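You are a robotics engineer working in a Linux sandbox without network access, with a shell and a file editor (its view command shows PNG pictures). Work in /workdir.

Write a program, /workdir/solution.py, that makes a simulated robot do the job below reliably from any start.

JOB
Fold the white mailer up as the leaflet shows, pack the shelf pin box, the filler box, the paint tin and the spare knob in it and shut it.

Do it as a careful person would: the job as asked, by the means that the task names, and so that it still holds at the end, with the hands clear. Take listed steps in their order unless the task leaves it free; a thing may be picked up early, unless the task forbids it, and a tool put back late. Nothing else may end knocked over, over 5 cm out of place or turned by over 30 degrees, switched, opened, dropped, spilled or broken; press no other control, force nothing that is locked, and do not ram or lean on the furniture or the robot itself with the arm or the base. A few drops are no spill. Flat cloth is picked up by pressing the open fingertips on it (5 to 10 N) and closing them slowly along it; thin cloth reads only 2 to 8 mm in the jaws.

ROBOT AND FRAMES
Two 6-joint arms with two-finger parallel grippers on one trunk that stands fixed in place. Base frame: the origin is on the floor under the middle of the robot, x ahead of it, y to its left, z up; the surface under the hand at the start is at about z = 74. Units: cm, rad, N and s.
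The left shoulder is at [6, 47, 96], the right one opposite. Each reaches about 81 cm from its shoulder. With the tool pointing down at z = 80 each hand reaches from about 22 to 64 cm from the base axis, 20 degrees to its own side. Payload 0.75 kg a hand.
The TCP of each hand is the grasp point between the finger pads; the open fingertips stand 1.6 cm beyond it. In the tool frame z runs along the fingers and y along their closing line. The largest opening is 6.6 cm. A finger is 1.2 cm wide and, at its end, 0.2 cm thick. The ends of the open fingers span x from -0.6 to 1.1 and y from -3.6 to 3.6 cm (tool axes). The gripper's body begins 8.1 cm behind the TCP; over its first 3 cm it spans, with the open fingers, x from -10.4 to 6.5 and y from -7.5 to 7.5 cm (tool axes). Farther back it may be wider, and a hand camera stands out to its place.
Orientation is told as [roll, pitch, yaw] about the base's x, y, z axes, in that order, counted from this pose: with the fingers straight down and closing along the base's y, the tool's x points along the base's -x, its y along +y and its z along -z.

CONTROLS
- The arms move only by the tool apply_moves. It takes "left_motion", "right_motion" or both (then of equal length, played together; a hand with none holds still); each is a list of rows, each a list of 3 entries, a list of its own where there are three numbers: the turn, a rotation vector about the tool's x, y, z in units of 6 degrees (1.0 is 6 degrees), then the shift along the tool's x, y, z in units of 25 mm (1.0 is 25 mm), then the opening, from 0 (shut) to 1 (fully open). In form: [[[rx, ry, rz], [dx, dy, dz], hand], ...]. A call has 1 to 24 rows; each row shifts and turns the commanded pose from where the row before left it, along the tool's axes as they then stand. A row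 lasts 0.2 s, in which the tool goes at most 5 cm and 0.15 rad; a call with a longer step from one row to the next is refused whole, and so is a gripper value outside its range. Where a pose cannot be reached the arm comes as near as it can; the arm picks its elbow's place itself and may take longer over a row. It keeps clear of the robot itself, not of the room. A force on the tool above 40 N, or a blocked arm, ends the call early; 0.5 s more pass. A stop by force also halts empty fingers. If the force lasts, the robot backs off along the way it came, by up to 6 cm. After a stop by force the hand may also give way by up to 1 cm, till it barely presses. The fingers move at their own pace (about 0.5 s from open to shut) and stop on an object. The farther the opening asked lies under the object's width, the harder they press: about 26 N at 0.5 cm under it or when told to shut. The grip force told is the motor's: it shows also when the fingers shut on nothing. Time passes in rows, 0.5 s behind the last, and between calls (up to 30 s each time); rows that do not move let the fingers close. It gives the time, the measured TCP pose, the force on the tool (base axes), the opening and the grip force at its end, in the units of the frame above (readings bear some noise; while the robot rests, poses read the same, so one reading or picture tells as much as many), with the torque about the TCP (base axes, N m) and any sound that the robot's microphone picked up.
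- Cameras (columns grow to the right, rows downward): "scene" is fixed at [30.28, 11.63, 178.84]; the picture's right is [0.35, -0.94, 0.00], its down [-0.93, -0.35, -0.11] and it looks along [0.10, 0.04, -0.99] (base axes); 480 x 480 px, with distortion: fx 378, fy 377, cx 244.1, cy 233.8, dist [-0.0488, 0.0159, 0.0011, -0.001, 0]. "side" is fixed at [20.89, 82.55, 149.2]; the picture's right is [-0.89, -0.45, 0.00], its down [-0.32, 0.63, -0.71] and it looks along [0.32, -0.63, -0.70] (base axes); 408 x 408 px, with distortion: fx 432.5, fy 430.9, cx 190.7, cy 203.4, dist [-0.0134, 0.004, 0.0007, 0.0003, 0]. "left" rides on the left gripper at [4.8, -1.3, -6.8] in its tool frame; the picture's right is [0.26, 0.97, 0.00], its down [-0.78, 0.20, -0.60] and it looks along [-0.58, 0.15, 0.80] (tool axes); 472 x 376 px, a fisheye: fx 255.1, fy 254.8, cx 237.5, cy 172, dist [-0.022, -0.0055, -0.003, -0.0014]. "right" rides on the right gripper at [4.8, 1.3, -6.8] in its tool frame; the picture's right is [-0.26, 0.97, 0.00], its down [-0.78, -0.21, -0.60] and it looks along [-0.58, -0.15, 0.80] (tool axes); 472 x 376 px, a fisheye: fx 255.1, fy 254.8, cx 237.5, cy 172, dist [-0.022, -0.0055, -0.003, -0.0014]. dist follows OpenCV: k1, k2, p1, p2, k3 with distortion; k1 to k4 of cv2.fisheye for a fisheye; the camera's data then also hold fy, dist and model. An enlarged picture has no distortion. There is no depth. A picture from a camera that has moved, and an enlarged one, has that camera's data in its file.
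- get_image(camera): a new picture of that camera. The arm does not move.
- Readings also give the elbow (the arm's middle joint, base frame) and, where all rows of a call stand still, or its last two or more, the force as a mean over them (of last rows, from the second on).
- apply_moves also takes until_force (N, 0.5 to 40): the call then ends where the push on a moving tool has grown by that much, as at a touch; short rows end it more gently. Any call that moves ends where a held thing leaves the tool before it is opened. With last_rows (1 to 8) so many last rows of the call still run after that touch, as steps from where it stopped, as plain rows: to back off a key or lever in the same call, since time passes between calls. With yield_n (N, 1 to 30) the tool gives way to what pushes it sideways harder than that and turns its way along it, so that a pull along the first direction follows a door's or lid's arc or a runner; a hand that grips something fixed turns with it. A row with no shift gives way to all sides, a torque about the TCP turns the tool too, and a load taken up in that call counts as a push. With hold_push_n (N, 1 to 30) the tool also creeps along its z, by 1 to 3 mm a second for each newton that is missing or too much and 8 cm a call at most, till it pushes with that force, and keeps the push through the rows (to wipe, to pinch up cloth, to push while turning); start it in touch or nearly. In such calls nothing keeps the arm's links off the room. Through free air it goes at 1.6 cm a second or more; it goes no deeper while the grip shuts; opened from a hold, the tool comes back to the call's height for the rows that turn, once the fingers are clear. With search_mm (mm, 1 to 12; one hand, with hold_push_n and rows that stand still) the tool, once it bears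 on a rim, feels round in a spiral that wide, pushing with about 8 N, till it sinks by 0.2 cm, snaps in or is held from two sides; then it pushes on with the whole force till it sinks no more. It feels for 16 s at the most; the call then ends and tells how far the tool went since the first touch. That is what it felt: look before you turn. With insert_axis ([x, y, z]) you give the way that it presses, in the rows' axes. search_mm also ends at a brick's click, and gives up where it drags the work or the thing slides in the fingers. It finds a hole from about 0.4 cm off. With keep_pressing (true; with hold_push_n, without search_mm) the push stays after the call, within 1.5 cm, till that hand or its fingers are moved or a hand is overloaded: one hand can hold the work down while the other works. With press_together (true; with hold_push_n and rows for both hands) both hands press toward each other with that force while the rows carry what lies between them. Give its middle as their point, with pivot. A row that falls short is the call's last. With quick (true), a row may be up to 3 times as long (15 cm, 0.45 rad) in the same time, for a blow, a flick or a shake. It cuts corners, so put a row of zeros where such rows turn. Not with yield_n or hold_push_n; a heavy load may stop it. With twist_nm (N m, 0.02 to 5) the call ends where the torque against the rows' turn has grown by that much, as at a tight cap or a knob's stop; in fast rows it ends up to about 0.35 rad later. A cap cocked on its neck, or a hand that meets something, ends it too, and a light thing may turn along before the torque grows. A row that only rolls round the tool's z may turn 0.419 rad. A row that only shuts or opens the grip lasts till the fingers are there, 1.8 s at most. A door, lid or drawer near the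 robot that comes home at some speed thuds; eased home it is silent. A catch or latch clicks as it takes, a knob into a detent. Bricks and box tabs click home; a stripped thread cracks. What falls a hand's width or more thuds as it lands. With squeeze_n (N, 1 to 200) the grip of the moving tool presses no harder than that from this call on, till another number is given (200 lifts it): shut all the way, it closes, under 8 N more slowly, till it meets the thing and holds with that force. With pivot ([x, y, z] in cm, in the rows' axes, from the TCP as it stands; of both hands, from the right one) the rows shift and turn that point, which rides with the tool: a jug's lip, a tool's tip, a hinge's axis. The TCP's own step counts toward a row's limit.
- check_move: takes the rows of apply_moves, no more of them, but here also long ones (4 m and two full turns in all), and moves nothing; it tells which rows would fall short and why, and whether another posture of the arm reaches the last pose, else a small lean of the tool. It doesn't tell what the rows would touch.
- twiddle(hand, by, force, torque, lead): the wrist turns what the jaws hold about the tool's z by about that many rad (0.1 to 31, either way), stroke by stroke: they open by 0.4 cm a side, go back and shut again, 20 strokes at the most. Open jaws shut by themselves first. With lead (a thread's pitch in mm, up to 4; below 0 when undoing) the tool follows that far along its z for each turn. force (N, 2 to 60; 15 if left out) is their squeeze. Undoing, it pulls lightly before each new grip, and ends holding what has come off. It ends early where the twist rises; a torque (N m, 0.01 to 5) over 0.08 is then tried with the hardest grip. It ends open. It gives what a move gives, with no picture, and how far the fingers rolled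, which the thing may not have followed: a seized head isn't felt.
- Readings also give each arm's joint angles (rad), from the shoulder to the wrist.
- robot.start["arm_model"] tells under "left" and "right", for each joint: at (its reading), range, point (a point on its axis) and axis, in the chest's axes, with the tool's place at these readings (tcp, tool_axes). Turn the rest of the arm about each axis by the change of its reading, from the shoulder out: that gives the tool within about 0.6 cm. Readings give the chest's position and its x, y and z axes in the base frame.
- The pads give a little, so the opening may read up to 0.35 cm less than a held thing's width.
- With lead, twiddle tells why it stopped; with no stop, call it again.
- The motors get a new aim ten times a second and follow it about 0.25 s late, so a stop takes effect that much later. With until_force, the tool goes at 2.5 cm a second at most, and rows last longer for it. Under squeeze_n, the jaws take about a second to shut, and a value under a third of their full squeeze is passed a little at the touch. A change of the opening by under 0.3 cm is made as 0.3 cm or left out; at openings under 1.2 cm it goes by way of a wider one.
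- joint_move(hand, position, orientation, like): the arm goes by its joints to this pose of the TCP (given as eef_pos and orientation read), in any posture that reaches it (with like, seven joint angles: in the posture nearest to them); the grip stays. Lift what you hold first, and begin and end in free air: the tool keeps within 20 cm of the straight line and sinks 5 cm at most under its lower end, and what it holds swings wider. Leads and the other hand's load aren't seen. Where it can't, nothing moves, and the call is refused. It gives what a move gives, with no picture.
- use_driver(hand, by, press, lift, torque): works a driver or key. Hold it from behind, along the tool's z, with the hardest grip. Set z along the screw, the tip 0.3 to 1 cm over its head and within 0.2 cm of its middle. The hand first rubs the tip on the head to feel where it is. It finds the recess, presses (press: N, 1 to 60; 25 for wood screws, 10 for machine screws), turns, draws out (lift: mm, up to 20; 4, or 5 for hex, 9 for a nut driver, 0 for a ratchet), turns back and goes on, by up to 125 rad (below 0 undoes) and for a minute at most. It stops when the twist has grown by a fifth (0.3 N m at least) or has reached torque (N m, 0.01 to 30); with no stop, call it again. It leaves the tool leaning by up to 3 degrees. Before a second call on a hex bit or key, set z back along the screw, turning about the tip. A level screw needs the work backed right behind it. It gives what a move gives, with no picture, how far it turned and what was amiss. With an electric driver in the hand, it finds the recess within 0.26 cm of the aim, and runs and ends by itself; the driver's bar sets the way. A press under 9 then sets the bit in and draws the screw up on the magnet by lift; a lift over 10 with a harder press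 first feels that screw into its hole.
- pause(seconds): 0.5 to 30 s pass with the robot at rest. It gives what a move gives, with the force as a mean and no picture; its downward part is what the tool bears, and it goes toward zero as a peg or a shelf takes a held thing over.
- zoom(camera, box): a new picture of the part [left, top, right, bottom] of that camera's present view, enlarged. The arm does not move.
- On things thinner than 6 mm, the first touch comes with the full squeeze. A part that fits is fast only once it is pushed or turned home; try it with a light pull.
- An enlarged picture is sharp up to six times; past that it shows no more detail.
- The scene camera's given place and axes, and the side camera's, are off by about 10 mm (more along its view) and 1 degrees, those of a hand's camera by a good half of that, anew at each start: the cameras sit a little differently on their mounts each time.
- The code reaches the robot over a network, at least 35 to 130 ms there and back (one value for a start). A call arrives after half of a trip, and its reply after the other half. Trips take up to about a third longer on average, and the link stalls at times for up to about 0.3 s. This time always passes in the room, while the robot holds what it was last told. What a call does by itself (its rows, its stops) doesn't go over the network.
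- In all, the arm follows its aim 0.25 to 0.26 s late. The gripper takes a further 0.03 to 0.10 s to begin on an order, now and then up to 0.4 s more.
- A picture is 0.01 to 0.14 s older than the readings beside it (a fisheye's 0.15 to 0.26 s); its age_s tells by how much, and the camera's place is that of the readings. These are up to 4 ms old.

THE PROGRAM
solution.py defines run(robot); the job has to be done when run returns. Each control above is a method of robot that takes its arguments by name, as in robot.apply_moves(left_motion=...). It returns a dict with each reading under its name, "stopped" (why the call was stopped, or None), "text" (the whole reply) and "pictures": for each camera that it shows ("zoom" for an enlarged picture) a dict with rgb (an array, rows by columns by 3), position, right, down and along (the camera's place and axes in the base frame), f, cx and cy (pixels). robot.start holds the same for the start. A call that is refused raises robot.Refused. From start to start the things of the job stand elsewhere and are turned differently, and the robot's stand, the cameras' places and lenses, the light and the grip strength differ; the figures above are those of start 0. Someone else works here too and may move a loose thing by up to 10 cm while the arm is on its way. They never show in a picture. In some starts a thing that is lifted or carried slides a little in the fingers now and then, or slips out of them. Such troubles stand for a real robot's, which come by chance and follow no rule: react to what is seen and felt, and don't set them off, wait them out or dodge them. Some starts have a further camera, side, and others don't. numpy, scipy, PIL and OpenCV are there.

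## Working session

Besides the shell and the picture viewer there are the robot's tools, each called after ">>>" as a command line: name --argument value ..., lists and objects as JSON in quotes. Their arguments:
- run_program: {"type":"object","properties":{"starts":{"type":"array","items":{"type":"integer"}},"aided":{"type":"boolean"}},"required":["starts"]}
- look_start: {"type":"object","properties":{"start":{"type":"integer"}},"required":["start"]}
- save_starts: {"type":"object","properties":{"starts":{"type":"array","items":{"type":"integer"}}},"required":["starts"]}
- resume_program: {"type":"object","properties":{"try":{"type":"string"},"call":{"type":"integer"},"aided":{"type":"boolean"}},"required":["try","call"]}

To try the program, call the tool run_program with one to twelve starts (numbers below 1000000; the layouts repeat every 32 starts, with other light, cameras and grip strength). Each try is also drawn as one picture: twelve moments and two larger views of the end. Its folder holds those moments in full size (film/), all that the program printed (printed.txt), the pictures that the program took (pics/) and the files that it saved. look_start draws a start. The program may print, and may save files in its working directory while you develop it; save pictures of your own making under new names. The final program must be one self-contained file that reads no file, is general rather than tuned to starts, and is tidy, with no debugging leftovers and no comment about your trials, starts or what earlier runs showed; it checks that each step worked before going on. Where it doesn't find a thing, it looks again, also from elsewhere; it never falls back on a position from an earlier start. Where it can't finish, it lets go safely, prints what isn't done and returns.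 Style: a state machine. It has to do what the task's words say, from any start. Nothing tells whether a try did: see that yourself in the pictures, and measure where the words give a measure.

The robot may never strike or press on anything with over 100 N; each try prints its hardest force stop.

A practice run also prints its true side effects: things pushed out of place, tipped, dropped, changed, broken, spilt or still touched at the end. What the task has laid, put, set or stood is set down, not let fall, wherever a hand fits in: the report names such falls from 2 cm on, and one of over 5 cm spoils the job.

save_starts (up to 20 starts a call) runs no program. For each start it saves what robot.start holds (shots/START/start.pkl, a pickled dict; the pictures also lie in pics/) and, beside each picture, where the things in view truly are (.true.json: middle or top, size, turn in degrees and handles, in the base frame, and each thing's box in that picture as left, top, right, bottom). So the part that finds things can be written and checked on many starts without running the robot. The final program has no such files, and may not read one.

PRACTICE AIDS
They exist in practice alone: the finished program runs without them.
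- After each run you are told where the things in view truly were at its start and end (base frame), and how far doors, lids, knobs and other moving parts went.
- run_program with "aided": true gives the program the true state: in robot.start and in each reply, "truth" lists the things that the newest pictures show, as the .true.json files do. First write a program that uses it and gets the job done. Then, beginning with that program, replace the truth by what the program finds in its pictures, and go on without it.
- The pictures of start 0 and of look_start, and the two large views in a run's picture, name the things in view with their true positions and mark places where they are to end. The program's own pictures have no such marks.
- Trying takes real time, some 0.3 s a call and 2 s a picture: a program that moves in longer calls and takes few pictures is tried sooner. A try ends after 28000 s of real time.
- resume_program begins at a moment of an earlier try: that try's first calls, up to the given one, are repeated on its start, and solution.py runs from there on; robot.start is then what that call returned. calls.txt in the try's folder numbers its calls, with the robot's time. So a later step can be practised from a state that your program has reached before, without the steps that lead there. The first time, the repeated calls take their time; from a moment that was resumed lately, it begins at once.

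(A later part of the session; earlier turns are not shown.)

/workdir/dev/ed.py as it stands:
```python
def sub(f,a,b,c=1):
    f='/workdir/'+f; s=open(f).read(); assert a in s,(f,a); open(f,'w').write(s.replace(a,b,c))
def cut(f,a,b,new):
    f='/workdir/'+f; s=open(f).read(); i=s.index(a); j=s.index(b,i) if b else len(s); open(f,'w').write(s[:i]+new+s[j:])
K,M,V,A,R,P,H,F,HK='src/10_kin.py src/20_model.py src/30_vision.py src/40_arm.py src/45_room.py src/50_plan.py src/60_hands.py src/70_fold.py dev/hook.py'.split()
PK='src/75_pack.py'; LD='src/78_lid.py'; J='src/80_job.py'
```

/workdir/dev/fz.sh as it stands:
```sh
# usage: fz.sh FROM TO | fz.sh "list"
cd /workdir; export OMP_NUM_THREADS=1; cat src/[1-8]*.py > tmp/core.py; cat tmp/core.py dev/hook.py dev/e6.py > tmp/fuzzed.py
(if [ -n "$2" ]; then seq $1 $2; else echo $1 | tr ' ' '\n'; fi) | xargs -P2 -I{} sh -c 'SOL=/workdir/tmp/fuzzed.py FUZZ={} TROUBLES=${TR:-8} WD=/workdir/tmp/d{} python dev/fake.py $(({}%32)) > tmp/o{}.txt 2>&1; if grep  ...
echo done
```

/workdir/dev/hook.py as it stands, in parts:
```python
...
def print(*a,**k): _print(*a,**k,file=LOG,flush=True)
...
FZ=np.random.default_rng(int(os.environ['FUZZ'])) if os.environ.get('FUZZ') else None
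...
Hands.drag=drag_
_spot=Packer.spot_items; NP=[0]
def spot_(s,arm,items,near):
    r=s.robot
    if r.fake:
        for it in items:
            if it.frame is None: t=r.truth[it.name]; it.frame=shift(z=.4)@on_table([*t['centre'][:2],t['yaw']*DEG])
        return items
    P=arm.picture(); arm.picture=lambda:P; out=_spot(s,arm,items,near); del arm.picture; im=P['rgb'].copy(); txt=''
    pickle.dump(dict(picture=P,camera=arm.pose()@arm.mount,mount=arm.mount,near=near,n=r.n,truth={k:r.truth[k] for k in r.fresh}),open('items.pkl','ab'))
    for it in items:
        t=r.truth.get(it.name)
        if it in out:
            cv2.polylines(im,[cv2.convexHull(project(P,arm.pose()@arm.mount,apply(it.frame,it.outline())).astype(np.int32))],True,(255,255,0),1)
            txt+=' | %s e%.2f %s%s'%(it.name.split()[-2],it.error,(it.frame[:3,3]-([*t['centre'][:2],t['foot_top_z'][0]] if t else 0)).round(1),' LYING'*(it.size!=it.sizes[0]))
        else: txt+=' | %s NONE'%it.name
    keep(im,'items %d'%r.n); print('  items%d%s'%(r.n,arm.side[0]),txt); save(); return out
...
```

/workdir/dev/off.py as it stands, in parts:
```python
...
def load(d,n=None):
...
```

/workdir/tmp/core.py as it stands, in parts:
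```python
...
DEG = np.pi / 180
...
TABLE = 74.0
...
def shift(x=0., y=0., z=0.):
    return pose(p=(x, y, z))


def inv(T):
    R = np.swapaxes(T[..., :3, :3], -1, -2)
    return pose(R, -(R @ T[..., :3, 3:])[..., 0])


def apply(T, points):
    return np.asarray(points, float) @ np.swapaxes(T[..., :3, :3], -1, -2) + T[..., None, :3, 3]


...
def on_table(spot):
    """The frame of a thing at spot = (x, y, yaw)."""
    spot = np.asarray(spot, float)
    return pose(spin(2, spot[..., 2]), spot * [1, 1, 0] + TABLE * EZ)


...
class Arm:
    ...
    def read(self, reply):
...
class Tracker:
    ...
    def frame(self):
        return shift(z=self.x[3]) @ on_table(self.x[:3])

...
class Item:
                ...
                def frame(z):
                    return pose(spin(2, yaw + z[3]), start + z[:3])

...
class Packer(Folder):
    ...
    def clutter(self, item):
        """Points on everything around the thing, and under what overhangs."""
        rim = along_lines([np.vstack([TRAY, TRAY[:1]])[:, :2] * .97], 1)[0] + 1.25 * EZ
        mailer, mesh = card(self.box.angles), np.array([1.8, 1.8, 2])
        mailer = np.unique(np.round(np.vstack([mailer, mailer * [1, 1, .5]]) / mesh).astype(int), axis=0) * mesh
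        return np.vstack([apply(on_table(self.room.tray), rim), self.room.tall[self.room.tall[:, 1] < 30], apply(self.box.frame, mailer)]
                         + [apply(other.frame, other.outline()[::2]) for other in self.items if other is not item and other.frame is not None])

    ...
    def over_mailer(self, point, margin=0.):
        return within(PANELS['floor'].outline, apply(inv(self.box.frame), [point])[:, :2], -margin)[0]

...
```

```bash
cd /workdir && cat src/60_hands.py
```

```text
# ---------------------------------------------------------------- hands at work on the mailer

RIDGE_GAP = 4.2    # of the fingers that hold the mailer by a closed side
PARKED = {'left': np.array([0, -.3, 1.9, 0, 1.3, 0]), 'right': np.array([.2, -.3, 1.9, 0, 1.3, 0])}


def pinch_stroke(angles, name, grip, path, gap, back=4., **details):
    """Comes in along the fingers, pinches a panel and takes it through a list of folds."""
    shapes = [{**angles, **step} for step in path]
    poses = [placed(shape)[INDEX[name]] @ grip for shape in shapes]
    closed = name in EARS and angles['inner ' + name[-1]] > 78
    touch = (name, *side_names(name[-1]), 'back ear ' + name[-1]) if closed else (name, PANELS[name].parent)
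    return Stroke([poses[0] @ shift(z=-back), poses[0]] + poses, [gap, gap] + [2 * HALF] * len(poses),
                  [angles, angles] + shapes, touch, name=name, **details)


def bearing(name, point, shape, R):
    """The pose, turned as R, in which the shut fingers just bear on a panel's underside near a point of the flat blank."""
    move, panel = placed(shape)[INDEX[name]], PANELS[name]
    normal, shifts = -move[:3, 2], np.arange(0, 4, .07)
    near = np.stack(np.meshgrid(*[np.arange(-4, 4.1, .25)] * 2), -1).reshape(-1, 2) + point
    near = (apply(move, np.insert(near[within(panel.outline, near)], 2, 0, 1)) - apply(move, [(*point, 0)])) @ R
    blocked = finger_distance(near - shifts[:, None, None] * (normal @ R), 0).min(-1) < .05
    tip = apply(move, [(*point, 0)])[0] + normal * shifts[blocked].max(initial=0)
    return pose(R, tip)


def push_stroke(name, point, shapes, turns, release, touch=(), **details):
    """The shut fingers bear on a panel through the shapes, and go back with it as far as the shape numbered release."""
    poses = [bearing(name, p, shape, R) for p, shape, R in zip(np.broadcast_to(point, (len(shapes), 2)), shapes, turns)]
    order = [*range(len(poses)), *range(len(poses) - 2, release - 1, -1)]
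    first, last = (shift(*placed(shapes[k])[INDEX[name], :3, 2] * -.9) @ poses[k] for k in (0, release))
    return Stroke([first @ shift(z=-4), first, *(poses[k] for k in order), last @ shift(z=-5)], 0,
                  [shapes[k] for k in (0, 0, *order, release)], (name, *touch), name=name, peak=2 + len(poses), **details)


def leaning(lean, azimuth, roll):
    """A hand's turn, in degrees: its wrist leans toward the azimuth, and without a roll the depth camera is uppermost."""
    return spin(2, azimuth * DEG) @ spin(1, lean * DEG) @ spin(0, np.pi) @ spin(2, roll * DEG)


def turning(first, last, roll, sx, shares):
    """Turns on the way from one (lean, azimuth) to another, mirrored for the side with sx = -1."""
    return [leaning(lean, 90 - sx * (90 - azimuth), sx * roll)
            for lean, azimuth in first + np.subtract(last, first) * shares[:, None]]


def ear_tops(angles, n):
    """The frame between the top corners of a side's ears, and how far apart these are."""
    moves = placed(angles)
    front, back = (apply(moves[INDEX[wall + ' ear ' + n]], [(SIGN[n] * 11.05, y, HALF)])[0] for wall, y in (('front', -10.86), ('back', 10.86)))
    _, y, z = back - front
    return pose(spin(0, np.arctan2(z, y)), (front + back) / 2), np.hypot(y, z)


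def slanted(sx, sy, degrees):
    return sx * np.sin(degrees * DEG), sy * np.cos(degrees * DEG)


def both_ways(grip):
    return grip, grip @ FLIP


def through(names, corners, step=6.):
    """Folds in small steps along a list of angle tuples."""
    corners = np.array(corners, float).reshape(-1, len(names))
    rows = [corners[0]]
    for a, b in zip(corners, corners[1:]):
        rows += list(np.linspace(a, b, int(abs(b - a).max() / step) + 2)[1:])
    return [dict(zip(names, row)) for row in rows]


class Hands:
    """Looking, reaching, pinching and dragging."""

    def __init__(self, robot):
        self.robot = robot
        self.arms = {side: Arm(robot, side) for side in SHOULDER}
        self.left, self.right = self.arms['left'], self.arms['right']
        self.left.partner, self.right.partner = self.right, self.left
        self.box = Tracker(self.arms)
        self.room = None
        self.holding = False
        self.rng = np.random.default_rng(0)
        self.setbacks = 0          # troubles since a step last went through
        self.fumbles = collections.Counter()    # pinches for dragging that failed, by panel
        self.sure = False          # the mailer has just been found unmoved, after a close look that did not show it
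        self.under_way = []        # the sets of folds that the present stroke may leave
        self.skew = np.zeros(3)    # what the scene camera's places are off by

    def obstacles(self, arm):
        known = [apply(self.box.frame, card(self.box.angles)), self.room.points] if self.room else []
        return np.vstack([*known, arm.partner.outline()])

    def travel(self, arm, T, gap=None, wrist=None):
        """Takes the hand through free air to a pose in the base frame."""
        gap = arm.grip if gap is None else gap
        if arm.adrift or (abs(wrap(arm.links() - arm.aim) + arm.bias) > np.repeat([.04, .06], 3)).any():
            arm.resync()
        way = route(arm.side, arm.aim + arm.offset, arm.aim_for(T, wrist) + arm.offset, max(gap, arm.gap), self.obstacles(arm),
                    LOAD * arm.gripping, self.rng)
        if way is None:
            raise Trouble('no free way for the %s hand' % arm.side)
        for q in way:
            arm.cross(q - arm.offset, gap)
        miss = gap_between(forward(arm.side, arm.links()), forward(arm.side, arm.aim))
        if np.linalg.norm(miss[:3]) > 3 or np.linalg.norm(miss[3:]) > 6 * DEG:
            arm.resync()
            raise Trouble('the %s hand did not arrive' % arm.side)
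        arm.learn_lag()

    def trace(self, arm, poses, gaps=None, **options):
        arm.trace(self.box.frame @ np.array(poses), gaps, **options)

    def look(self, arm, level=True):
        if not self.box.look(arm, level) and not self.sure:
            raise Unseen('the mailer is not where it was expected')

    def vantages(self, arm, target, nearest, farthest):
        """Free poses from which the hand's camera looks down on a point, and the effort of going to each."""
        rng = self.rng
        turns = leaning(*rng.uniform([0, -180, -180], [65, 180, 180], (2000, 3)).T)
        sights = apply(arm.mount, SIGHT * rng.uniform(nearest, farthest, (len(turns), 1)))
        poses = pose(turns, target - np.einsum('nij,nj->ni', turns, sights))
        q = inverse(arm.side, poses)
        effort = np.linalg.norm((q - arm.aim) * [4, 4, 3, 1, 1.5, .7], axis=1)
        usable = np.flatnonzero((joint_room(q) > .05) & ((poses @ arm.mount)[:, 2, :3] @ SIGHT < -.55))
        usable = usable[np.argsort(effort[usable] + rng.uniform(0, 3, len(usable)))[:150]]
        usable = usable[free_distance(arm.side, q[usable], OPEN, self.obstacles(arm)) > 3 + 2 * arm.gripping][:50]
        return poses[usable], effort[usable]

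    def viewpoints(self, arm):
        """Such poses for the mailer, the most telling first."""
        box, points = self.box, card(self.box.angles)
        weights = np.maximum([box.doubt.get(NAMES[i], 0) for i in CARD_OWNER], .5) ** 2
        poses, effort = self.vantages(arm, apply(box.frame, [np.average(points, 0, weights) / 2 + points.mean(0) / 2])[0], 21, 30)
        clear = clear_of_fingers(arm.sample, arm.mount)
        left = np.array([Sight(arm.sample, clear, *box.prior(arm, inv(box.frame) @ T)).promise() for T in poses]).reshape(-1, 25)
        return poses[np.argsort(np.log(np.hypot(left[:, 9:], 1.2 * DEG)).sum(1) + .4 * np.log(left[:, 6:9]).sum(1) + .15 * effort)]

    def overview(self, arm, names=(), within=2.5):
        """Looks at the mailer from well chosen places until it is found and these creases' angles are known."""
        failed = []
        for _ in range(4):
            T = next((T for T in self.viewpoints(arm) if all(np.linalg.norm((T - F)[:3, 0]) > .6 for F in failed)), None)
            if T is not None:
                self.travel(arm, T, 0 if arm.gripping else OPEN, 1)
                if not self.box.look(arm):
                    failed.append(T)
                    self.box.disturb(2, 6)
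                elif all(self.box.doubt[name] < within for name in names):
                    return
        if len(failed) == 4 or self.box.slide.any():
            raise Trouble('the mailer is not where it was expected')

    def check(self, arm, doubt, cm=.7, degrees=3, hidden=()):
        """After a stroke: measures the mailer's place, and which of the possible folds it has."""
        box, folds = self.box, next(iter(self.under_way), {})
        box.disturb(cm, degrees)
        box.expect({name: angle for name, angle in box.angles.items() if angle > 5 and box.doubt[name] < 3}, 3)
        box.outcomes = self.under_way
        box.expect(folds, doubt)
        self.overview(arm, set(folds) - box.locked - set(hidden))
        self.under_way = []

    def undertake(self, *outcomes):
        """Notes the sets of folds that a stroke may leave: these, or the present ones."""
        self.under_way = [*outcomes, {name: self.box.angles[name] for name in outcomes[0]}]

    def park(self, arm):
        self.travel(arm, forward(arm.side, PARKED[arm.side]), OPEN, 1)

    def make_room(self, arm):
        if abs(arm.partner.aim - PARKED[arm.partner.side]).max() > .2:
            self.park(arm.partner)

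    def survey(self, near, radius, yaws):
        """Finds the mailer and maps the table, first with the scene camera and then with the left hand's."""
        box, picture = self.box, self.robot.get_image(camera='scene')['pictures']['scene']
        view = TopView(picture, shift(*self.skew) @ camera_pose(picture))
        spot, score = view.find(view.only(view.white), faces(box.angles), near, radius, yaws)
        if score < .3:
            raise Trouble('the mailer is not in sight')
        arms = np.vstack([arm.outline() for arm in self.arms.values()])
        self.room = Room(view, spot, box.angles, arms)
        box.disturb(3, 4, spot)
        self.park(self.right)
        self.overview(self.left)
        self.skew[:2] += box.spot[:2] - spot[:2]
        self.room = Room(TopView(picture, shift(*self.skew) @ camera_pose(picture)), box.spot, box.angles, arms)

    # choosing where the mailer has to lie for a stroke

    def hold_margins(self, holds, frames):
        poses = frames[..., None, :, :] @ holds
        margins = reach_margin('right', poses[..., None, :, :], 1)
        return poses, np.minimum(margins, (poses[..., 0, 3] - self.room.front - 4) / 10)

    def margin(self, arm, stroke, frames):
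        poses = frames[..., None, :, :] @ stroke.poses[stroke.keys]
        margin = reach_margin(arm.side, poses, stroke.wrist)
        if hasattr(stroke, 'rests'):
            margin = np.minimum(margin, (apply(frames, stroke.rests)[..., 0].min(-1) - self.room.front - 1) / 10)
        if stroke.holds is not None:
            margin = np.minimum(margin, self.hold_margins(stroke.holds, frames)[1].max(-1))
        return margin

    def keeps_from(self, arm, stroke, frame, points):
        q = inverse(arm.side, frame @ stroke.poses[stroke.keys], stroke.wrist)
        local = apply(inv(forward(arm.side, q)), points)
        return min(body_distance(arm.side, local).min(), finger_distance(local, OPEN).min(),
                   arm_distance(arm.side, q, points).min())

    def best_hold(self, stroke, frame, spare):
        """The right hand's best pose for holding the mailer during a stroke of the left; None if there is none."""
        poses, margins = self.hold_margins(stroke.holds, frame)
        firm = ~CARRIED[INDEX['outer ' + 'LR'[int(stroke.holds[0, 0, 3] > 0)]], CARD_OWNER]
        swept = np.vstack([card(stroke.shapes[k])[firm] for k in stroke.keys[::2]])
        things = np.vstack([self.room.points, apply(frame, swept[swept[:, 2] > 1])])
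        for i in np.argsort(-np.minimum(margins, .2 if stroke.holds[0, 2, 3] > 3 else .3), kind='stable'):
            near, outline = apply(inv(poses[i]), things), arm_outline('right', inverse('right', poses[i]), OPEN)
            if (margins[i] > spare / 20 and body_distance('right', near).min() > .5 + spare / 2
                    and (stroke.holds[i, 2, 3] > 3 or finger_distance(near, OPEN).min() > .8 + spare / 2)
                    and self.keeps_from(self.left, stroke, frame, outline) > 2 + spare):
                return stroke.holds[i]
        return None

    def is_free(self, arm, stroke, frame, spare=0.):
        q = inverse(arm.side, frame @ stroke.poses[stroke.keys], stroke.wrist)
        return (self.keeps_from(arm, stroke, frame, self.room.points) > 1.5 + spare
                and all(arm_distance(arm.side, q[i], apply(frame, card(stroke.shapes[k]))) > 1 + spare
                        for i, k in enumerate(stroke.keys))
                and (stroke.holds is None or self.best_hold(stroke, frame, spare) is not None))

    def possible(self, strokes, frame, least, spare=0.):
        """The strokes that the left arm can make with the mailer in this frame, the best first."""
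        arm = self.left
        margins = [self.margin(arm, stroke, frame) for stroke in strokes]
        order = np.argsort([self.rng.uniform(0, .15 * self.setbacks) - min(m, .4) - .15 * (stroke.wrist == arm.wrist)
                            for m, stroke in zip(margins, strokes)])
        return (strokes[i] for i in order if margins[i] > least and self.is_free(arm, strokes[i], frame, spare))

    def fitting(self, strokes):
        strokes = [stroke for stroke in strokes if stroke.clearance('left') > .1]
        if not strokes:
            raise Trouble('the hand does not fit in')
        return strokes + [stroke.other_wrist() for stroke in strokes]

    def worth(self, strokes, worth, least=.1):
        """Lowers each spot's worth to how well the left arm could make one of the strokes there; under the least it is 0."""
        worth = worth.copy()
        if strokes[0].holds is not None:
            good = worth > least
            worth[good] = np.minimum(worth[good], self.hold_margins(strokes[0].holds, SPOT_FRAMES[good])[1].max(-1))
        good = worth > least
        frames, best = SPOT_FRAMES[good], np.full(good.sum(), -1.)
        for stroke in strokes:
            hopeful = np.flatnonzero(best < worth[good])
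            for T in stroke.poses[[len(stroke.poses) * 2 // 3, 0]]:
                hopeful = hopeful[reach_margin('left', frames[hopeful, None] @ T, stroke.wrist) > np.maximum(best[hopeful], least)]
            best[hopeful] = np.maximum(best[hopeful], self.margin(self.left, stroke, frames[hopeful]))
        worth[good] = np.minimum(worth[good], best)
        return worth * (worth > least)

    def suitable(self, strokes):
        """Each free spot's worth for one of the strokes; where few suit, tighter ones count too."""
        margins = self.room.margin(self.box.angles, SPOT_FRAMES)
        for room, least in ((0, .1), (0, .05), (-1.1, .05), (-2.1, .05), (-3.1, .03))[min(2 * self.setbacks, 4):]:
            worth = self.worth(strokes, .35 * (margins > room), least)
            if (worth > 0).sum() > 8:
                break
        return worth

    def choose(self, strokes, later=tuple, modest=False):
        """The best of the strokes; first the mailer is dragged round, if need be, to where the later ones also suit."""
        strokes = self.fitting(strokes)
        for least, spare in [(.08, 0), (.02, -.5), (.02, -.5), (0, -1), (-.03, -1)][modest or self.setbacks > 1:]:
            for stroke in self.possible(strokes, self.box.frame, least, spare):
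                return stroke
            if least >= 0:
                worth = self.suitable(strokes)
                thens = [self.worth(self.fitting(group), worth) for group in later()]
                self.bring(strokes, worth, sum(np.where(then > 0, 50 * (.35 - then), 35) for then in thens))
        raise Trouble('no place is found for the mailer')

    def handles(self, angles, least=-.05):
        """The best pinches by which the mailer can be dragged from where it lies; a wing or a tight fit is the last resort."""
        options = [('wing ' + n, (sx * 10, 17), slanted(sx, 1, slant), 0) for n, sx in SIGN.items() for slant in (80, 55)
                   if angles['back'] > 60 and angles['wing ' + n] < 10]
        if angles['front'] > RAISED:
            ways = [(3, -9.5, 45)] if angles['tuck'] > 40 else [(2.4, -8.8, 0), (3.5, -8.8, 35)]
            options += [('front', (sx * x, y), slanted(sx, -1, slant), max(angles['front'], 50)) for sx in (-1, 1) for x, y, slant in ways]
        for wall, sy in (('front', -1), ('back', 1)):
            for n, sx in SIGN.items():
                ear = wall + ' ear ' + n
                if angles['front'] < 60 and max(angles[ear], angles[wall]) > RAISED:
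                    options += [(ear, (sx * 11.3, sy * 8.5), slanted(sx, sy, slant), max(angles[ear], 52 * (angles[wall] < 30)))
                                for slant in (90, 60, 40)]
        options += [('front ear ' + n, (sx * x, -8.9), slanted(-sx, -1, slant), 90)
                    for n, sx in SIGN.items() if angles['inner ' + n] > 78 for x, slant in ((12, 15), (12.35, 28), (13.1, 40))]
        strokes = [pinch_stroke(angles, name, grip, [{name: angle}], 5.8 if angle > angles[name] + 10 else 4)
                   for name, tip, toward, angle in options for grip in both_ways(on_panel(name, tip, toward))]
        for stroke in strokes:
            stroke.ease = stroke.clearance('left')
        strokes = [way for stroke in strokes if stroke.ease > .8 - .5 * (angles['tuck'] > 40) for way in (stroke, stroke.other_wrist())]
        strokes = list(self.possible(strokes, self.box.frame, least))
        return ([stroke for stroke in strokes if 'wing' not in stroke.name and stroke.ease > .8] or strokes)[:5]

    def bring(self, strokes, worth, penalty=0):
        """Drags the mailer to a spot of high worth and low penalty for the strokes, or as near to one as a single grip allows."""
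        arm, start = self.left, spot_cell(self.box.spot)
        stands = self.room.margin(self.box.angles, SPOT_FRAMES)
        price = 1 + 2 * np.clip(1.5 - stands, 0, 9) ** 2
        penalty = penalty + np.where(worth > 0, 60 * (.35 - worth), np.inf) + 2 * price
        tightest = min(stands[start] - 1, stands[np.isfinite(penalty)].min(initial=0) - .5)
        plans = []
        for handle in self.handles(self.box.angles):
            usable = (self.margin(arm, handle, SPOT_FRAMES) > .03) & (stands > tightest)
            held = inverse(arm.side, SPOT_FRAMES @ handle.poses[1], handle.wrist)
            plans.append((handle, *spread_from(start, np.where(usable, price, np.inf), held)))
        if not plans:
            raise Trouble('the mailer offers no grip')
        totals = np.array([total + penalty + 40 * self.fumbles[handle.name] for handle, total, _ in plans])
        for spare, k in itertools.product((.7, 0, -.4), np.argsort(totals, axis=None)[:300]):
            i, *cell = np.unravel_index(k, totals.shape)
            if np.isfinite(totals.flat[k]) and any(self.possible(strokes, SPOT_FRAMES[tuple(cell)], min(.1, worth[tuple(cell)] - .01), spare)):
                return self.drag(plans[i][0], plans[i][2], tuple(cell), start)
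        goals = SPOTS[np.isfinite(penalty)]
        if not len(goals):
            raise Trouble('no place is found for the mailer')
        far = abs(wrap(SPOTS[0, 0, :, 2, None] - goals[:, 2])).min(1)
        price = price + self.rng.uniform(0, 20 * self.setbacks, price.shape)
        price[start] = np.inf
        totals = np.array([total + 200 * far + 2 * price for _, total, _ in plans])
        if np.isinf(totals.min()):
            raise Trouble('the mailer cannot be brought into reach')
        i, *cell = np.unravel_index(totals.argmin(), totals.shape)
        self.drag(plans[i][0], plans[i][2], tuple(cell), start)

    def drag(self, handle, back, cell, start):
        arm, spots = self.left, []
        while cell != start:
            spots.insert(0, SPOTS[cell])
            i, j, k = np.subtract(cell, back[cell])
            cell = (i, j, k % SPOTS.shape[2])
        self.fumbles[handle.name] += 1
        self.pinch(arm, handle)
        self.fumbles[handle.name] = 0
        spots = np.array([self.box.spot] + (spots or [SPOTS[start]]))
        spots[:, 2] = np.unwrap(spots[:, 2])
        for _ in range(2):
            spots[1:-1] = (spots[:-2] + 2 * spots[1:-1] + spots[2:]) / 4
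        held = inv(self.box.frame) @ arm.aimed_pose()
        way = shift(z=self.box.x[3] + .1) @ on_table(spots) @ held
        if {'outer L', 'outer R'} <= self.box.locked:    # its contents would creep about if it slid flat on the table
            way = [way[0], shift(z=.8) @ way[0], *shift(z=1.5) @ way, *(shift(z=z) @ way[-1] for z in (1, .5, 0))]
        try:
            arm.trace(way[1:], speed=2.2)
        finally:
            now = arm.pose() @ inv(held)
            self.box.disturb(1, 3, [now[0, 3], now[1, 3], np.arctan2(now[1, 0], now[0, 0])])
        self.let_go(arm, handle.gaps[0])
        self.box.expect({handle.name: max(self.box.angles[handle.name], sprung_back(handle.shapes[-1][handle.name]))}, 4)
        self.look(arm)

    # holding and pinching

    def hold(self, stroke):
        """The right hand's open fingers press the mailer down by a flap, or with their sides by two ears or a closed side."""
        arm, holds = self.right, (self.best_hold(stroke, self.box.frame, spare) for spare in (.7, 0, -.7))
        T = next((T for T in holds if T is not None), None)
        if T is None:
            raise Trouble('the right hand finds no hold')
        n, high = 'LR'[int(T[0, 3] > 0)], T[2, 3] > 3
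        self.lift_hold()
        views = self.box.frame @ ([pose(leaning(lean, 90 - 90 * SIGN[n] + aside, 0), (SIGN[n] * x, -1, 10))
                                   for x in (14, 17) for lean in (45, 54) for aside in (0, -20, 20)] if high else [shift(z=3.5) @ T])
        ease = np.minimum(reach_margin('right', views[:, None], 1), free_distance('right', inverse('right', views), OPEN, self.obstacles(arm)) / 20)
        self.travel(arm, views[np.minimum(ease, .1).argmax()], OPEN, 1)
        self.box.look(arm)
        if high:
            closed = 'outer ' + n in self.box.locked
            if not closed:
                T = ear_tops(self.box.angles, n)[0] @ pose(T[:3, :3]) @ shift(*-FLANK)
            arm.jaws(RIDGE_GAP if closed else OPEN, rows=1)
            self.travel(arm, self.box.frame @ shift(z=2.2) @ T, wrist=1)
        self.holding = True
        self.trace(arm, [shift(z=1) @ T])
        self.trace(arm, [T], push=19 if high else 15, speed=.35)
        arm.level()
        if high:
            self.box.disturb(.4, 2)
            self.box.expect({name: self.box.angles[name] for name in ('front', 'back', 'outer ' + n, 'front ear ' + n, 'back ear ' + n)}, 7)
        self.note('held', arm=arm)

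    def draw_walls(self, n, goal):
        """The right hand's fingers, lying on side n's ears, close and sink so that the walls come to these angles."""
        arm, box = self.right, self.box
        steps = through(list(goal), [[box.angles[wall] for wall in goal], list(goal.values())], 2.5)
        frames, widths = map(np.array, zip(*[ear_tops({**box.angles, **step}, n) for step in steps]))
        self.trace(arm, frames @ inv(frames[0]) @ inv(box.frame) @ arm.aimed_pose(), arm.grip + widths - widths[0])
        arm.level()
        box.disturb(.3, 1.5)
        box.expect(goal, 6)

    def lift_hold(self):
        arm = self.right
        if self.holding:
            arm.push, self.holding = 0., False
            arm.line(shift(z=2.2 if self.box.locked else 5) @ arm.aimed_pose())
            self.box.disturb(.5, 2)
            self.box.expect({wall: min(self.box.angles[wall], 83) for wall in ('front', 'back')}, 6)

    def release(self):
        if self.holding:
            self.lift_hold()
            self.park(self.right)

    def reach(self, arm, stroke):
        """Goes to where a stroke begins and takes a close look there."""
        if self.holding and (stroke.holds is None or self.keeps_from(arm, stroke, self.box.frame, self.right.outline()) < 1.5):
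            self.release()
        if not self.holding:
            self.make_room(arm)
        self.travel(arm, self.box.frame @ stroke.poses[0], stroke.gaps[0], stroke.wrist)
        if stroke.holds is not None and not self.holding:
            self.hold(stroke)
        self.box.disturb(.3, 1)
        self.look(arm)
        if stroke.rest:
            self.undertake(stroke.rest)

    def pinch(self, arm, stroke):
        self.reach(arm, stroke)
        self.trace(arm, stroke.poses[:2], speed=1.3)
        arm.jaws(0, 26, 6)
        self.box.disturb(.5, 3)
        if not .08 < arm.gap < 1.3:
            raise Trouble('the card is not between the fingers')
        arm.gripping = True

    def let_go(self, arm, gap, back=4.):
        arm.relax()
        arm.jaws(gap)
        arm.line(arm.aimed_pose() @ shift(z=-back))

    def back_off(self, arm):
        """Lets go of whatever the hand has or holds down, and draws it up."""
        pressing = self.holding and arm is self.right
        arm.relax()
        arm.aim = arm.links()
        steps = [lambda: arm.jaws(min(OPEN, arm.gap + 2.5)), arm.resync, lambda: arm.line(shift(z=2) @ arm.aimed_pose() @ shift(z=-5))]
        for step in [self.lift_hold] if pressing else steps:
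            try:
                step()
            except (Trouble, self.robot.Refused) as trouble:
                print('While backing off:', trouble)
```

```bash
cd /workdir && cat src/40_arm.py; grep -n "def route" -A45 src/50_plan.py; grep -n "def reach_margin" -A10 src/*.py; python - <<'EOF'
import pickle
s=pickle.load(open('/workdir/shots/0/start.pkl','rb'))
for j in s['arm_model']['left']['joints'] if 'joints' in s['arm_model']['left'] else []: print(j['range'])
EOF
```

```text
# ---------------------------------------------------------------- driving an arm

STIFFNESS = np.array([43, 265, 227, 35, 100, 35])
BACKLASH = -np.array([.15, .07, .15, .3, .17, .38]) * DEG


class Trouble(Exception):
    """A step went wrong in a way that calls for letting go and looking again."""


class Unseen(Trouble):
    """A picture does not show the mailer as it was expected."""


def servo_lag(q, heading):
    """How far the joints rest from their command, by weight and by friction against their last heading."""
    hand = (spin(1, q[1] + q[2]) @ spin(2, q[3]) @ spin(1, q[4]))[0, 2]
    elbow = np.sin(q[1] + q[2]) + .35 * hand
    shoulder = elbow + 1.3 * np.sin(q[1] + CRANK)
    weight = np.array([0, 11.5 * shoulder, 16 * elbow - 4.5, 0, 4 * hand, 0])
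    return 1e-3 * (weight - heading * np.array([5.2, 2 + 5.7 * shoulder, 6.5, 2, 1, 4]))


class Arm:
    """Moves one arm by joint aims, leading the command by what the soft joints lag."""

    def __init__(self, robot, side):
        self.robot, self.side = robot, side
        self.offset = np.zeros(6)    # the joints' true angles less their readings
        self.trim = np.zeros(6)      # what the last picture showed beyond that
        self.bias = np.zeros(6)      # the lag that the model misses
        self.heading = np.zeros(6)
        self.push = 0.               # downward force, in N
        self.leaning = False         # keeps the big joints' friction lead as it is
        self.gripping = False
        self.seen = False
        self.adrift = True           # the command is only roughly known, as at the start or after a stop
        self.partner = None
        self.clicks = 0
        self.read(robot.start)
        self.command, self.aim, self.grip = self.reading, self.q.copy(), min(self.gap, OPEN)
        self.mount = self.sample = None

    def read(self, reply):
        R = Rotation.from_euler('xyz', reply[self.side + '_orientation']).as_matrix() @ DOWN
        self.reading = pose(R, reply[self.side + '_eef_pos'] + R @ TIP)
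        self.wrist = 1 if reply[self.side + '_joint angles'][5] > 0 else -1
        self.q = inverse(self.side, self.reading, self.wrist)
        self.gap = reply[self.side + '_opening']
        self.force, self.torque = (np.array(reply[self.side + name]) for name in ('_wrist_force', '_torque'))
        self.clicks += ''.join(re.findall(r'heard:.*', reply.get('text', ''))).count('click')

    def swing(self, q):
        """Goes by the joints, which also gives the arm a known command."""
        T = forward(self.side, q)
        angles = Rotation.from_matrix(T[:3, :3] @ DOWN).as_euler('xyz')
        reply = self.robot.joint_move(hand=self.side, position=apply(T, [-TIP])[0].tolist(), orientation=angles.tolist(),
                                      like=np.insert(q * JOINT_SENSE[self.side], 2, 0).tolist())
        self.read(reply)
        self.command, self.aim, self.heading, self.bias, self.adrift = T, self.q.copy(), np.zeros(6), np.zeros(6), False
        if reply['stopped']:
            self.halted(reply)
            raise Trouble(reply['stopped'])

    def halted(self, reply):
        """A stop sets the commands of both arms to where the hands are."""
        self.partner.read({**reply, 'text': ''})
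        for arm in (self, self.partner):
            arm.command, arm.adrift = arm.reading, True

    def relax(self):
        self.push, self.leaning, self.gripping = 0., False, False

    def resync(self):
        """Swings a little up or, if the arm is stretched, back."""
        step = EZ if self.q[2] > .7 else 2 * unit(SHOULDER[self.side] - self.reading[:3, 3])
        self.swing(inverse(self.side, shift(*step) @ self.reading, self.wrist))

    def cross(self, q, gap):
        """Goes to joint angles through free air, swinging where the wrist passes its straight position."""
        if q[4] * self.aim[4] < 0:
            near, far = (self.aim + (q - self.aim) * np.clip((s * STRAIGHT * self.wrist - self.aim[4]) / (q[4] - self.aim[4]), 0, 1)
                         for s in (1, -1))
            self.follow([near], gap, speed=4.5, turn=.14)
            self.swing(far)
        self.follow([q], gap, speed=4.5, turn=.14)

    def links(self):
        return self.q + BACKLASH * self.heading

    def pose(self):
        """Where the hand truly is, as well as is known."""
        return nudged(forward(self.side, self.links() + self.offset), self.trim)

    def aimed_pose(self):
        return nudged(forward(self.side, self.aim + self.offset), self.trim)

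    def aim_for(self, T, wrist=None):
        return inverse(self.side, nudged(T, -self.trim), wrist or self.wrist) - self.offset

    def learn_lag(self):
        self.bias += wrap(self.links() - self.aim)

    def settle(self):
        """Makes up for what the hand has come to rest off its aim; False if that is too much for free air."""
        miss = np.linalg.norm(gap_between(self.pose(), self.aimed_pose())[:3])
        if .35 < miss < 2:
            self.learn_lag()
            self.follow([self.aim] * 2)
        return miss < 2

    def level(self):
        """Rocks the pressing hand until both of its open fingers bear."""
        step, last = .9 * DEG, 0
        for _ in range(9):
            T = self.aimed_pose()
            axis = unit(np.cross(T[:3, 1], EZ))
            twist = self.torque @ axis
            step, last = step / (1 + (twist * last < 0)), twist
            aim = self.aim_for(about(T[:3, 3], axis * step * np.sign(twist)) @ T)
            if abs(twist) < .25 or joint_room(aim) < -.12:
                break
            self.follow([aim] * 2)

    def commanded(self, q, last):
        step = q - last
        step[:3] *= not self.leaning
        self.heading = np.clip(self.heading + step / .001, -1, 1)
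        lead = -BACKLASH * self.heading - servo_lag(q, self.heading) - self.bias
        return forward(self.side, q + lead - tip_jacobian(self.side, q)[2] * self.push / 100 / STIFFNESS)

    def follow(self, aims, gaps=None, push=None, speed=2., turn=.1, **options):
        """Goes through joint aims, at most speed (cm) and turn (rad) a row, with these jaw gaps and pushes."""
        gaps = np.broadcast_to(self.grip if gaps is None else gaps, len(aims))
        pushes = np.broadcast_to(self.push if push is None else push, len(aims))
        if joint_room(np.array(aims)).min() < min(-.17, joint_room(self.aim)):
            raise Trouble('a pose is out of reach')
        targets = []
        for q, gap, self.push in zip(aims, gaps, pushes):
            q0, gap0 = self.aim, self.grip
            way = forward(self.side, np.linspace(q0, q, 9))
            steps = np.array([gap_between(a, b) for a, b in zip(way, way[1:])])
            n = int(8 * max(np.linalg.norm(steps[:, :3], axis=1).max() / speed,
                            np.linalg.norm(steps[:, 3:], axis=1).max() / turn)) + 1
            for f in (np.arange(n) + 1) / n:
                target = self.commanded(q0 + f * (q - q0), self.aim)
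                self.aim, self.grip = q0 + f * (q - q0), gap0 + f * (gap - gap0)
                targets.append((target, self.grip))
        self.play(targets, options)

    def play(self, targets, options):
        """Sends commanded poses and gaps as rows; it goes on after card has left fingers that were not to hold it."""
        while targets:
            rows, done, command = [], [], self.command
            for k, (target, gap) in enumerate(targets):
                way = between(command, target, 4.6, .145)
                if len(rows) + len(way) > 24:
                    break
                for T in way:
                    step = shift(*TIP) @ inv(command) @ T @ shift(*-TIP)
                    rows.append([(rotvec(step[:3, :3]) / (6 * DEG)).tolist(), (step[:3, 3] / 2.5).tolist(),
                                 float(np.clip(gap / OPEN, 0, 1))])
                    command = T
                    done.append(k + 1)
            reply = self.robot.apply_moves(**{self.side + '_motion': rows}, **options)
            self.read(reply)
            self.command, why, row = command, reply['stopped'], len(rows)
            if why:
                self.halted(reply)
                if self.gripping or 'left the tool' not in why:
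                    self.relax()
                    self.aim = self.links()
                    raise Trouble(why)
                if self.partner.push:
                    self.partner.follow([self.partner.aim] * 2)
                row = min(row, int(next(iter(re.findall(r'row (\d+)', why)), row)))
            targets = targets[max(done[row - 1] - bool(why), 1):]

    def trace(self, poses, gaps=None, **options):
        """Goes through poses in the base frame."""
        self.follow(self.aim_for(np.array(poses)), gaps, **options)

    def line(self, T, gap=None, **options):
        way = between(self.aimed_pose(), T, options.get('speed', 2.) * .95, options.get('turn', .1) * .95)
        self.trace(way, np.linspace(self.grip, self.grip if gap is None else gap, len(way) + 1)[1:], **options)

    def jaws(self, gap, squeeze=200, rows=3):
        self.follow([self.aim] * rows, gap, squeeze_n=squeeze)

    def wait(self, seconds):
        self.read(self.robot.pause(seconds=seconds))

    def calibrate(self):
        self.resync()
        self.jaws(OPEN)
        self.sample = self.picture()
        self.mount = find_mount(self.sample, self.side, self.gap)

    def picture(self):
        """A picture is older than the readings, so the hand has to rest first."""
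        self.wait(.5)
        return self.robot.get_image(camera=self.side)['pictures'][self.side]

    def outline(self):
        return arm_outline(self.side, self.q + self.offset, self.gap)


# ---------------------------------------------------------------- keeping track of the mailer

LEAST_SHARE = .5    # of the edges that a picture should show


class Tracker:
    """Estimates the mailer's place and folds, and the arms' joint offsets, from the hand cameras."""

    def __init__(self, arms):
        self.arms = arms
        self.x = np.zeros(16)    # the mailer's x, y, yaw and height, then each arm's offsets
        self.P = np.diag(np.r_[1, 1, 1, .2, np.tile(np.array([.6, .6, .8, 1.5, 1.5, 1.5]) * DEG, 2)] ** 2)
        self.angles = dict.fromkeys(NAMES[1:], 0.)
        self.doubt = dict.fromkeys(NAMES[1:], .3)
        self.slide = np.zeros(3)
        self.outcomes = []    # the folds that the last stroke may have left
        self.locked = set()   # creases that the closed sides hold fast

    @property
    def spot(self):
        return self.x[:3]

    @property
    def frame(self):
        return shift(z=self.x[3]) @ on_table(self.x[:3])

    def disturb(self, cm, degrees, spot=None):
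        """The mailer may have slid and turned by about this much."""
        if spot is not None:
            self.x[:3] = spot
        self.slide = np.hypot(self.slide, [cm, cm, degrees * DEG])

    def expect(self, angles, doubt):
        for name in set(angles) - self.locked:
            narrow = name.startswith('top')    # no picture tells this crease from the next
            self.angles[name], self.doubt[name] = angles[name], min(doubt, 5.5) if narrow else doubt

    def lock(self, angles):
        self.expect(angles, 1)
        self.locked |= set(angles)

    def hand(self, arm):
        return inv(self.frame) @ arm.pose()

    def prior(self, arm, hand, folds=()):
        loose = np.r_[[.5] * 3, [1.3 * DEG] * 3] * (1 if arm.seen else 2)
        spread = np.r_[self.slide + 1e-3, loose, np.array(list(self.doubt.values())) * DEG]
        return hand @ arm.mount, hand[:3, 3], {**self.angles, **{name: folds[name] for name in set(folds) - self.locked}}, spread

    def fit(self, arm, picture):
        """The best fit over the possible outcomes; None if there is none."""
        fitters = [EdgeFit(picture, *self.prior(arm, self.hand(arm), folds)) for folds in self.outcomes or [{}]]
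        fits = [dict(fit, fitter=fitter, spot=self.spot.copy()) for fitter in fitters for fit in [fitter.solve()] if fit]
        return max(fits, key=lambda fit: fit['score'], default=None)

    def search(self, arm, picture):
        """The same, but a poor fit is tried again more freely; a mailer that may have moved far is sought by its silhouette."""
        spot, slide = self.spot.copy(), self.slide
        fits = [self.fit(arm, picture)]
        if slide[0] > 2:
            view = TopView(picture, arm.pose() @ arm.mount)
            self.x[:3], _ = view.find(view.only(view.white), faces(self.angles), spot, 12, spot[2] + np.arange(-24, 25, 4) * DEG)
        if slide[0] > 2 or slide[0] < 1 and fits[0] and fits[0]['share'] < LEAST_SHARE + .1:
            self.slide = np.array([1.2, 1.2, 4 * DEG])
            fits.append(self.fit(arm, picture))
            self.x[:3], self.slide = spot, slide
        return max(filter(None, fits), key=lambda fit: fit['score'], default=None)

    def look(self, arm, level=True):
        """Takes a picture with this hand and, if the mailer is recognised in it, updates everything."""
        fit = self.search(arm, arm.picture())
        if fit is None or fit['share'] < LEAST_SHARE:
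            return False
        if fit['good'].sum() < 15 or not level:    # a glimpse or a tipped mailer confirms a known place, but measures nothing
            return self.slide[0] < .8
        self.x[:3] = fit['spot']
        move, angles = fit['fitter'].state(fit['z'])
        for name, sd in zip(NAMES[1:], np.sqrt(np.diag(fit['covariance'])[9:]) / DEG):
            due, found = (fit[key][fit['owner'] == INDEX[name]].sum() for key in ('weight', 'good'))
            doubt = self.doubt[name]
            if due > 8 and found < .22 * due:    # the panel is not where it is thought to be
                angles[name], doubt = self.angles[name], min(30, max(1.3 * doubt, 6 + .3 * abs(self.angles[name])))
            elif sd < .5 * doubt:
                doubt = max(1.5 * sd, .3 + .01 * angles[name])
            self.expect({name: angles[name]}, doubt)
        unsure = [{name: angle for name, angle in folds.items() if self.doubt[name] > 5} for folds in self.outcomes]
        self.outcomes = [folds for folds in unsure if folds]
        hand = self.hand(arm)
        A = np.c_[np.array([[1, 0, 0, 0, 0, 0], [0, 1, 0, 0, 0, 0], [-hand[1, 3], hand[0, 3], 0, 0, 0, 1]]).T, np.eye(6)]
        self.update(arm, move @ hand, A @ fit['covariance'][:9, :9] @ A.T)
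        return True

    def update(self, arm, hand, noise):
        own = slice(4, 10) if arm.side == 'left' else slice(10, 16)

        def predicted(x):
            return inv(shift(z=x[3]) @ on_table(x[:3])) @ forward(arm.side, arm.links() + x[own])

        self.P[:3, :3] += np.diag(self.slide ** 2)
        now = predicted(self.x)
        H = np.stack([gap_between(now, predicted(self.x + e)) / 1e-5 for e in 1e-5 * np.eye(16)], 1)
        S = H @ self.P @ H.T + noise + np.diag(np.r_[[.2] * 3, [.5 * DEG] * 3] ** 2)
        gain = self.P @ H.T @ np.linalg.inv(S)
        self.x += gain @ gap_between(now, hand)
        self.P -= gain @ H @ self.P
        self.slide = np.zeros(3)
        self.arms['left'].offset, self.arms['right'].offset = self.x[4:10].copy(), self.x[10:].copy()
        arm.trim = gap_between(forward(arm.side, arm.links() + arm.offset), self.frame @ hand)
        arm.seen = True
69:def route(side, start, goal, gap, points, load, rng):
70-    """Joint angles that lead from start to goal clear of the points; None if no way is found."""
71-    ends = free_distance(side, np.array([start, goal]), gap, points, load)
72-    tips = forward(side, np.array([start, goal]))
73-
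74-    def clear(way, want):
75-        steps = np.vstack([np.linspace(a, b, int(abs(b - a) @ [25, 25, 20, 10, 10, 6]) + 6) for a, b in zip(way, way[1:])])
76-        for q in (steps[5::16], steps[3::4], steps):
77-            near = np.linalg.norm(forward(side, q)[:, None, :3, 3] - tips[:, :3, 3], axis=-1)
78-            need = np.minimum(want, (ends - .15 + .15 * np.maximum(near - 4 * (ends < .6), 0)).min(1)) + 3 * (abs(q[:, 4]) < STRAIGHT - .1)
79-            if (free_distance(side, q, gap, points, load) < need).any():
80-                return False
81-        return True
82-
83-    if clear([start, goal], 2):
84-        return [goal]
85-    for want in (2, 2, 2, 1.6, 1.2):
86-        ways = []
87-        for size in np.repeat([4, 8, 13, 20, 28], 60):
88-            vias = [nudged(T @ shift(z=-rng.uniform(0, size / 2)),
89-                           np.r_[rng.normal(0, size / 4, 2), rng.uniform(0, size), rng.normal(0, size / 100, 3)]) for T in tips]
90-            vias = np.array([inverse(side, T, np.sign(q[4])) for T, q in zip(vias, (start, goal))])
91-            ways += [np.array([start, *v, goal]) for v in (vias, vias[:1], vias[1:]) if joint_room(v).min() > -.05]
92-        for way in sorted(ways, key=lambda way: np.linalg.norm(np.diff(way, axis=0) * [4, 4, 3, 1, 1.5, .7], axis=1).sum()):
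93-            if clear(way, want):
94-                return list(way[1:])
95-    return None
96-
97-
98-SPOTS = np.stack(np.meshgrid(np.arange(26., 59, 2), np.arange(6., 63, 2), np.arange(-180, 180, 10) * DEG, indexing='ij'), -1)
99-SPOT_FRAMES = on_table(SPOTS)
100-
101-
102-def spot_cell(spot):
103-    cell = np.round((spot - SPOTS[0, 0, 0]) / [2, 2, 10 * DEG]).astype(int)
104-    return (*np.clip(cell[:2], 0, np.array(SPOTS.shape[:2]) - 1), cell[2] % SPOTS.shape[2])
105-
106-
107-def spread_from(start, cost, q):
108-    """The least cost of dragging from the start cell to each cell, and each cell's step back."""
109-    steps = [(i, j, k) for i in (-1, 0, 1) for j in (-1, 0, 1) for k in (-1, 0, 1) if i or j or k]
110-    prices = []
111-    for step in steps:
112-        price = cost * np.linalg.norm(step) + np.where(abs(q - np.roll(q, step, (0, 1, 2))).max(-1) < 1, 0, np.inf)
113-        if step[0]:
114-            price[0 if step[0] > 0 else -1] = np.inf
src/50_plan.py:47:def reach_margin(side, poses, wrist):
src/50_plan.py-48-    """How well an arm can follow poses (..., k, 4, 4) without a jump; positive if it can."""
src/50_plan.py-49-    q = inverse(side, poses, wrist)
src/50_plan.py-50-    margin = np.minimum(joint_room(q), stand_room(side, poses) / 20).min(-1)
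src/50_plan.py-51-    return np.where(abs(np.diff(q, axis=-2)).max((-1, -2), initial=0) < 1.2, margin, -1)
src/50_plan.py-52-
src/50_plan.py-53-
src/50_plan.py-54-def arm_distance(side, q, points):
src/50_plan.py-55-    elbow, wrist = elbow_and_wrist(side, q)
src/50_plan.py-56-    return np.minimum(segment_distance(elbow, wrist, points).min(-1),
src/50_plan.py-57-                      segment_distance(0 * elbow + SHOULDER[side], elbow, points).min(-1)) - ARM_RADIUS
```

```bash
cd /workdir && cat runs/102_start166/printed.txt | cut -c1-300; head -3 runs/102_start166/calls.txt | cut -c1-200; grep -n -i "stop\|force" runs/102_start166/calls.txt | cut -c1-250 | head -5; cat dev/fake.py | head -70; cat dev/e6.py
```

```text
Trouble while packing the things: stopped in row 1 (left hand): the force on the tool passed its limit at 40 N (the readings are from after the stop); the commanded pose is now the measured one
The mailer is folded, packed and shut.
1 0.8 s joint_move
2 2.0 s apply_moves
3 3.1 s pause
"""kinematic stand-in, only to catch python errors before a real try"""
import sys,pickle,json,runpy,os,numpy as np
sys.path.insert(0,'/workdir/dev')
import lib0 as L
class Fake:
    class Refused(Exception): pass
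    fake=True; pried=22
    def __init__(s,n):
        s.start=pickle.load(open(f'/workdir/shots/{n}/start.pkl','rb')); T={}
        for c in ('scene','side','left','right'):
            for t in json.load(open(f'/workdir/shots/{n}/pics/000_{c}.true.json'))['things']: T[t['name']]=t
        t=T['white mailer']; s.home=np.array([*t['centre'][:2],t['yaw']*L.D])
        for t in T.values():
            if 'now' in t: t['now']=json.loads(os.environ.get('NOW','{}')).get(t['name'][13:],0)
            if t['name']=='white mailer' and 'AT' in os.environ: a=json.loads(os.environ['AT']); t['centre']=a[:2]+[74.1]; t['yaw']=a[2]
        s.start['truth']=list(T.values()); s.st=dict(s.start); s.st['pictures']={}
        s.p={h:np.array(s.start[h+'_eef_pos']) for h in('left','right')}; s.R={h:L.rpy(s.start[h+'_orientation']) for h in s.p}; s.n=0
    def out(s):
        s.n+=1
        for h in s.p:
            s.st[h+'_eef_pos']=list(s.p[h]); s.st[h+'_orientation']=list(L.to_rpy(s.R[h])); q=L.ik(h,s.p[h],s.R[h])
            if q is None: print('FAKE unreachable',h,s.p[h])
            elif s.st[h+'_joint angles'][5]>0 and (q[4]>2.19 or q[4]<.08 or abs(q[3])>3.05 or abs(q[5])>3.05 or q[2]>3.1): print('FAKE limit',h,q)
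        return dict(s.st)
    def apply_moves(s,**k):
        for h in s.p:
            rows=k.get(h+'_motion') or []
            assert len(rows)<=24
            for r,d,g in rows:
                assert np.linalg.norm(d)<=2 and np.linalg.norm(r)*6*L.D<=.15 and 0<=g<=1,(r,d,g)
                s.p[h]=s.p[h]+s.R[h]@d*2.5; s.R[h]=s.R[h]@L.rv(np.array(r)*6*L.D); s.st[h+'_opening']=max(.2,g*6.59); s.st['time']+=.2
        return s.out()
    def joint_move(s,hand,position,orientation,like=None): s.st[hand+'_joint angles']=like; s.st['stopped']=None; s.p[hand]=np.array(position); s.R[hand]=L.rpy(orientation); return s.out()
    def check_move(s,**k): return {"text":"ok","stopped":None}
    def pause(s,seconds): return s.out()
    def get_image(s,camera): return {'pictures':{camera:s.start['pictures'][camera]},'stopped':None}
    def zoom(s,camera,box): return {'pictures':{'zoom':s.start['pictures'][camera]},'stopped':None}
if 'COV' in os.environ:
    import atexit; HIT=set(); m=sys.monitoring; m.use_tool_id(1,'c')
    def hit(code,line):
        if code.co_filename.endswith('fuzzed.py'): HIT.add(line)
        return m.DISABLE
    m.register_callback(1,m.events.LINE,hit); m.set_events(1,m.events.LINE); atexit.register(lambda:open('/workdir/tmp/cov.txt','a').write(' '.join(map(str,HIT))+'\n'))
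os.makedirs(os.environ.get('WD','/workdir/tmp'),exist_ok=True); os.chdir(os.environ.get('WD','/workdir/tmp')); f=Fake(int(sys.argv[1])); runpy.run_path(os.environ.get('SOL','/workdir/solution.py'))['run'](f); print('FAKE ok',f.n,'calls',f.st['time'])
def run(robot):
    j=begin(robot,Job)
    try: j.run()
    except SystemExit: pass
    j.note('end'); print('END t=%.0f cpu=%.0f wall=%.0f'%(j.robot.t,time.process_time(),time.time()-T0))
```

```bash
cd /workdir && cat > /tmp/e.py <<'EOF'
exec(open('/workdir/dev/ed.py').read())
sub(HK,"""            if it.frame is None: t=r.truth[it.name]; it.frame=shift(z=.4)@on_table([*t['centre'][:2],t['yaw']*DEG])
        return items
""","""            close=it.frame is not None
            if it.frame is None: t=r.truth[it.name]; it.frame=WHERE.get(it.name,shift(z=.4)@on_table([*t['centre'][:2],t['yaw']*DEG]))
            if FZ and close and FZ.random()<float(os.environ.get('MOVE',.06)) and not WHERE.get('moved'):
                cl=s.clutter(it); cl=cl[cl[:,2]<TABLE+3]
                for _ in range(50):
                    a=FZ.uniform(0,7) if FZ.random()<.4 else FZ.normal()*.6; t=np.r_[it.frame[:2,3]+np.array([np.cos(a),np.sin(a)])*FZ.uniform(6,10),np.arctan2(it.frame[1,0],it.frame[0,0])+FZ.uniform(-.55,.55)]
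                    if (abs(apply(inv(on_table(t)),cl)[:,:2])-np.divide(it.size[:2],2)).max(1).min()>.4 and t[0]>s.room.front+3 and not s.over_mailer(np.r_[t[:2],TABLE],3):
                        it.frame=on_table(t); WHERE['moved']=1; print('MOVED',it.name,t/[1,1,DEG]); break
            WHERE[it.name]=it.frame; it.last=it.frame[:3,3]
        return items
""")
sub(HK,"_spot=Packer.spot_items; NP=[0]","_spot=Packer.spot_items; NP=[0]; WHERE={}")
EOF
python /tmp/e.py; time MOVE=.25 timeout 570 sh dev/fz.sh 2000 2019
```

```text
done
real	4m59.278s
user	9m12.270s
sys	0m26.057s
```

```bash
cd /workdir && cat dev/final.py | head -40; python dev/final.py; wc -l solution.py; diff solution.py keep/solution_102.py | wc -l; awk 'length>150' solution.py | wc -l; python -m pyflakes solution.py 2>&1 | head
```

```text
import glob,re,subprocess
s=''.join(open(f).read() for f in sorted(glob.glob('/workdir/src/[1-8]*.py')))
s=''.join(l for l in s.splitlines(True) if not re.match(r"\s*(self\.note\(|print\('    miss)",l))
a="self.size, self.frame, self.last, self.error = size, frame, frame[:3, 3], error"; assert a in s
s=s.replace(a,"self.size, self.frame, self.last = size, frame, frame[:3, 3]")
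compile(s,'solution.py','exec'); open('/workdir/solution.py','w').write(s); open('/workdir/tmp/final.py','w').write(s)
print(len(s.splitlines()),'lines; longest',max(map(len,s.splitlines())),'; note' ,s.count('.note('))
2636 lines; longest 148 ; note 0
2636 solution.py
104
0
python3.13: No module named pyflakes
```

```bash
cd /workdir && cp solution.py keep/solution_104.py && rm -rf keep/src_104 && cp -r src keep/src_104
```

```text
(no output)
```

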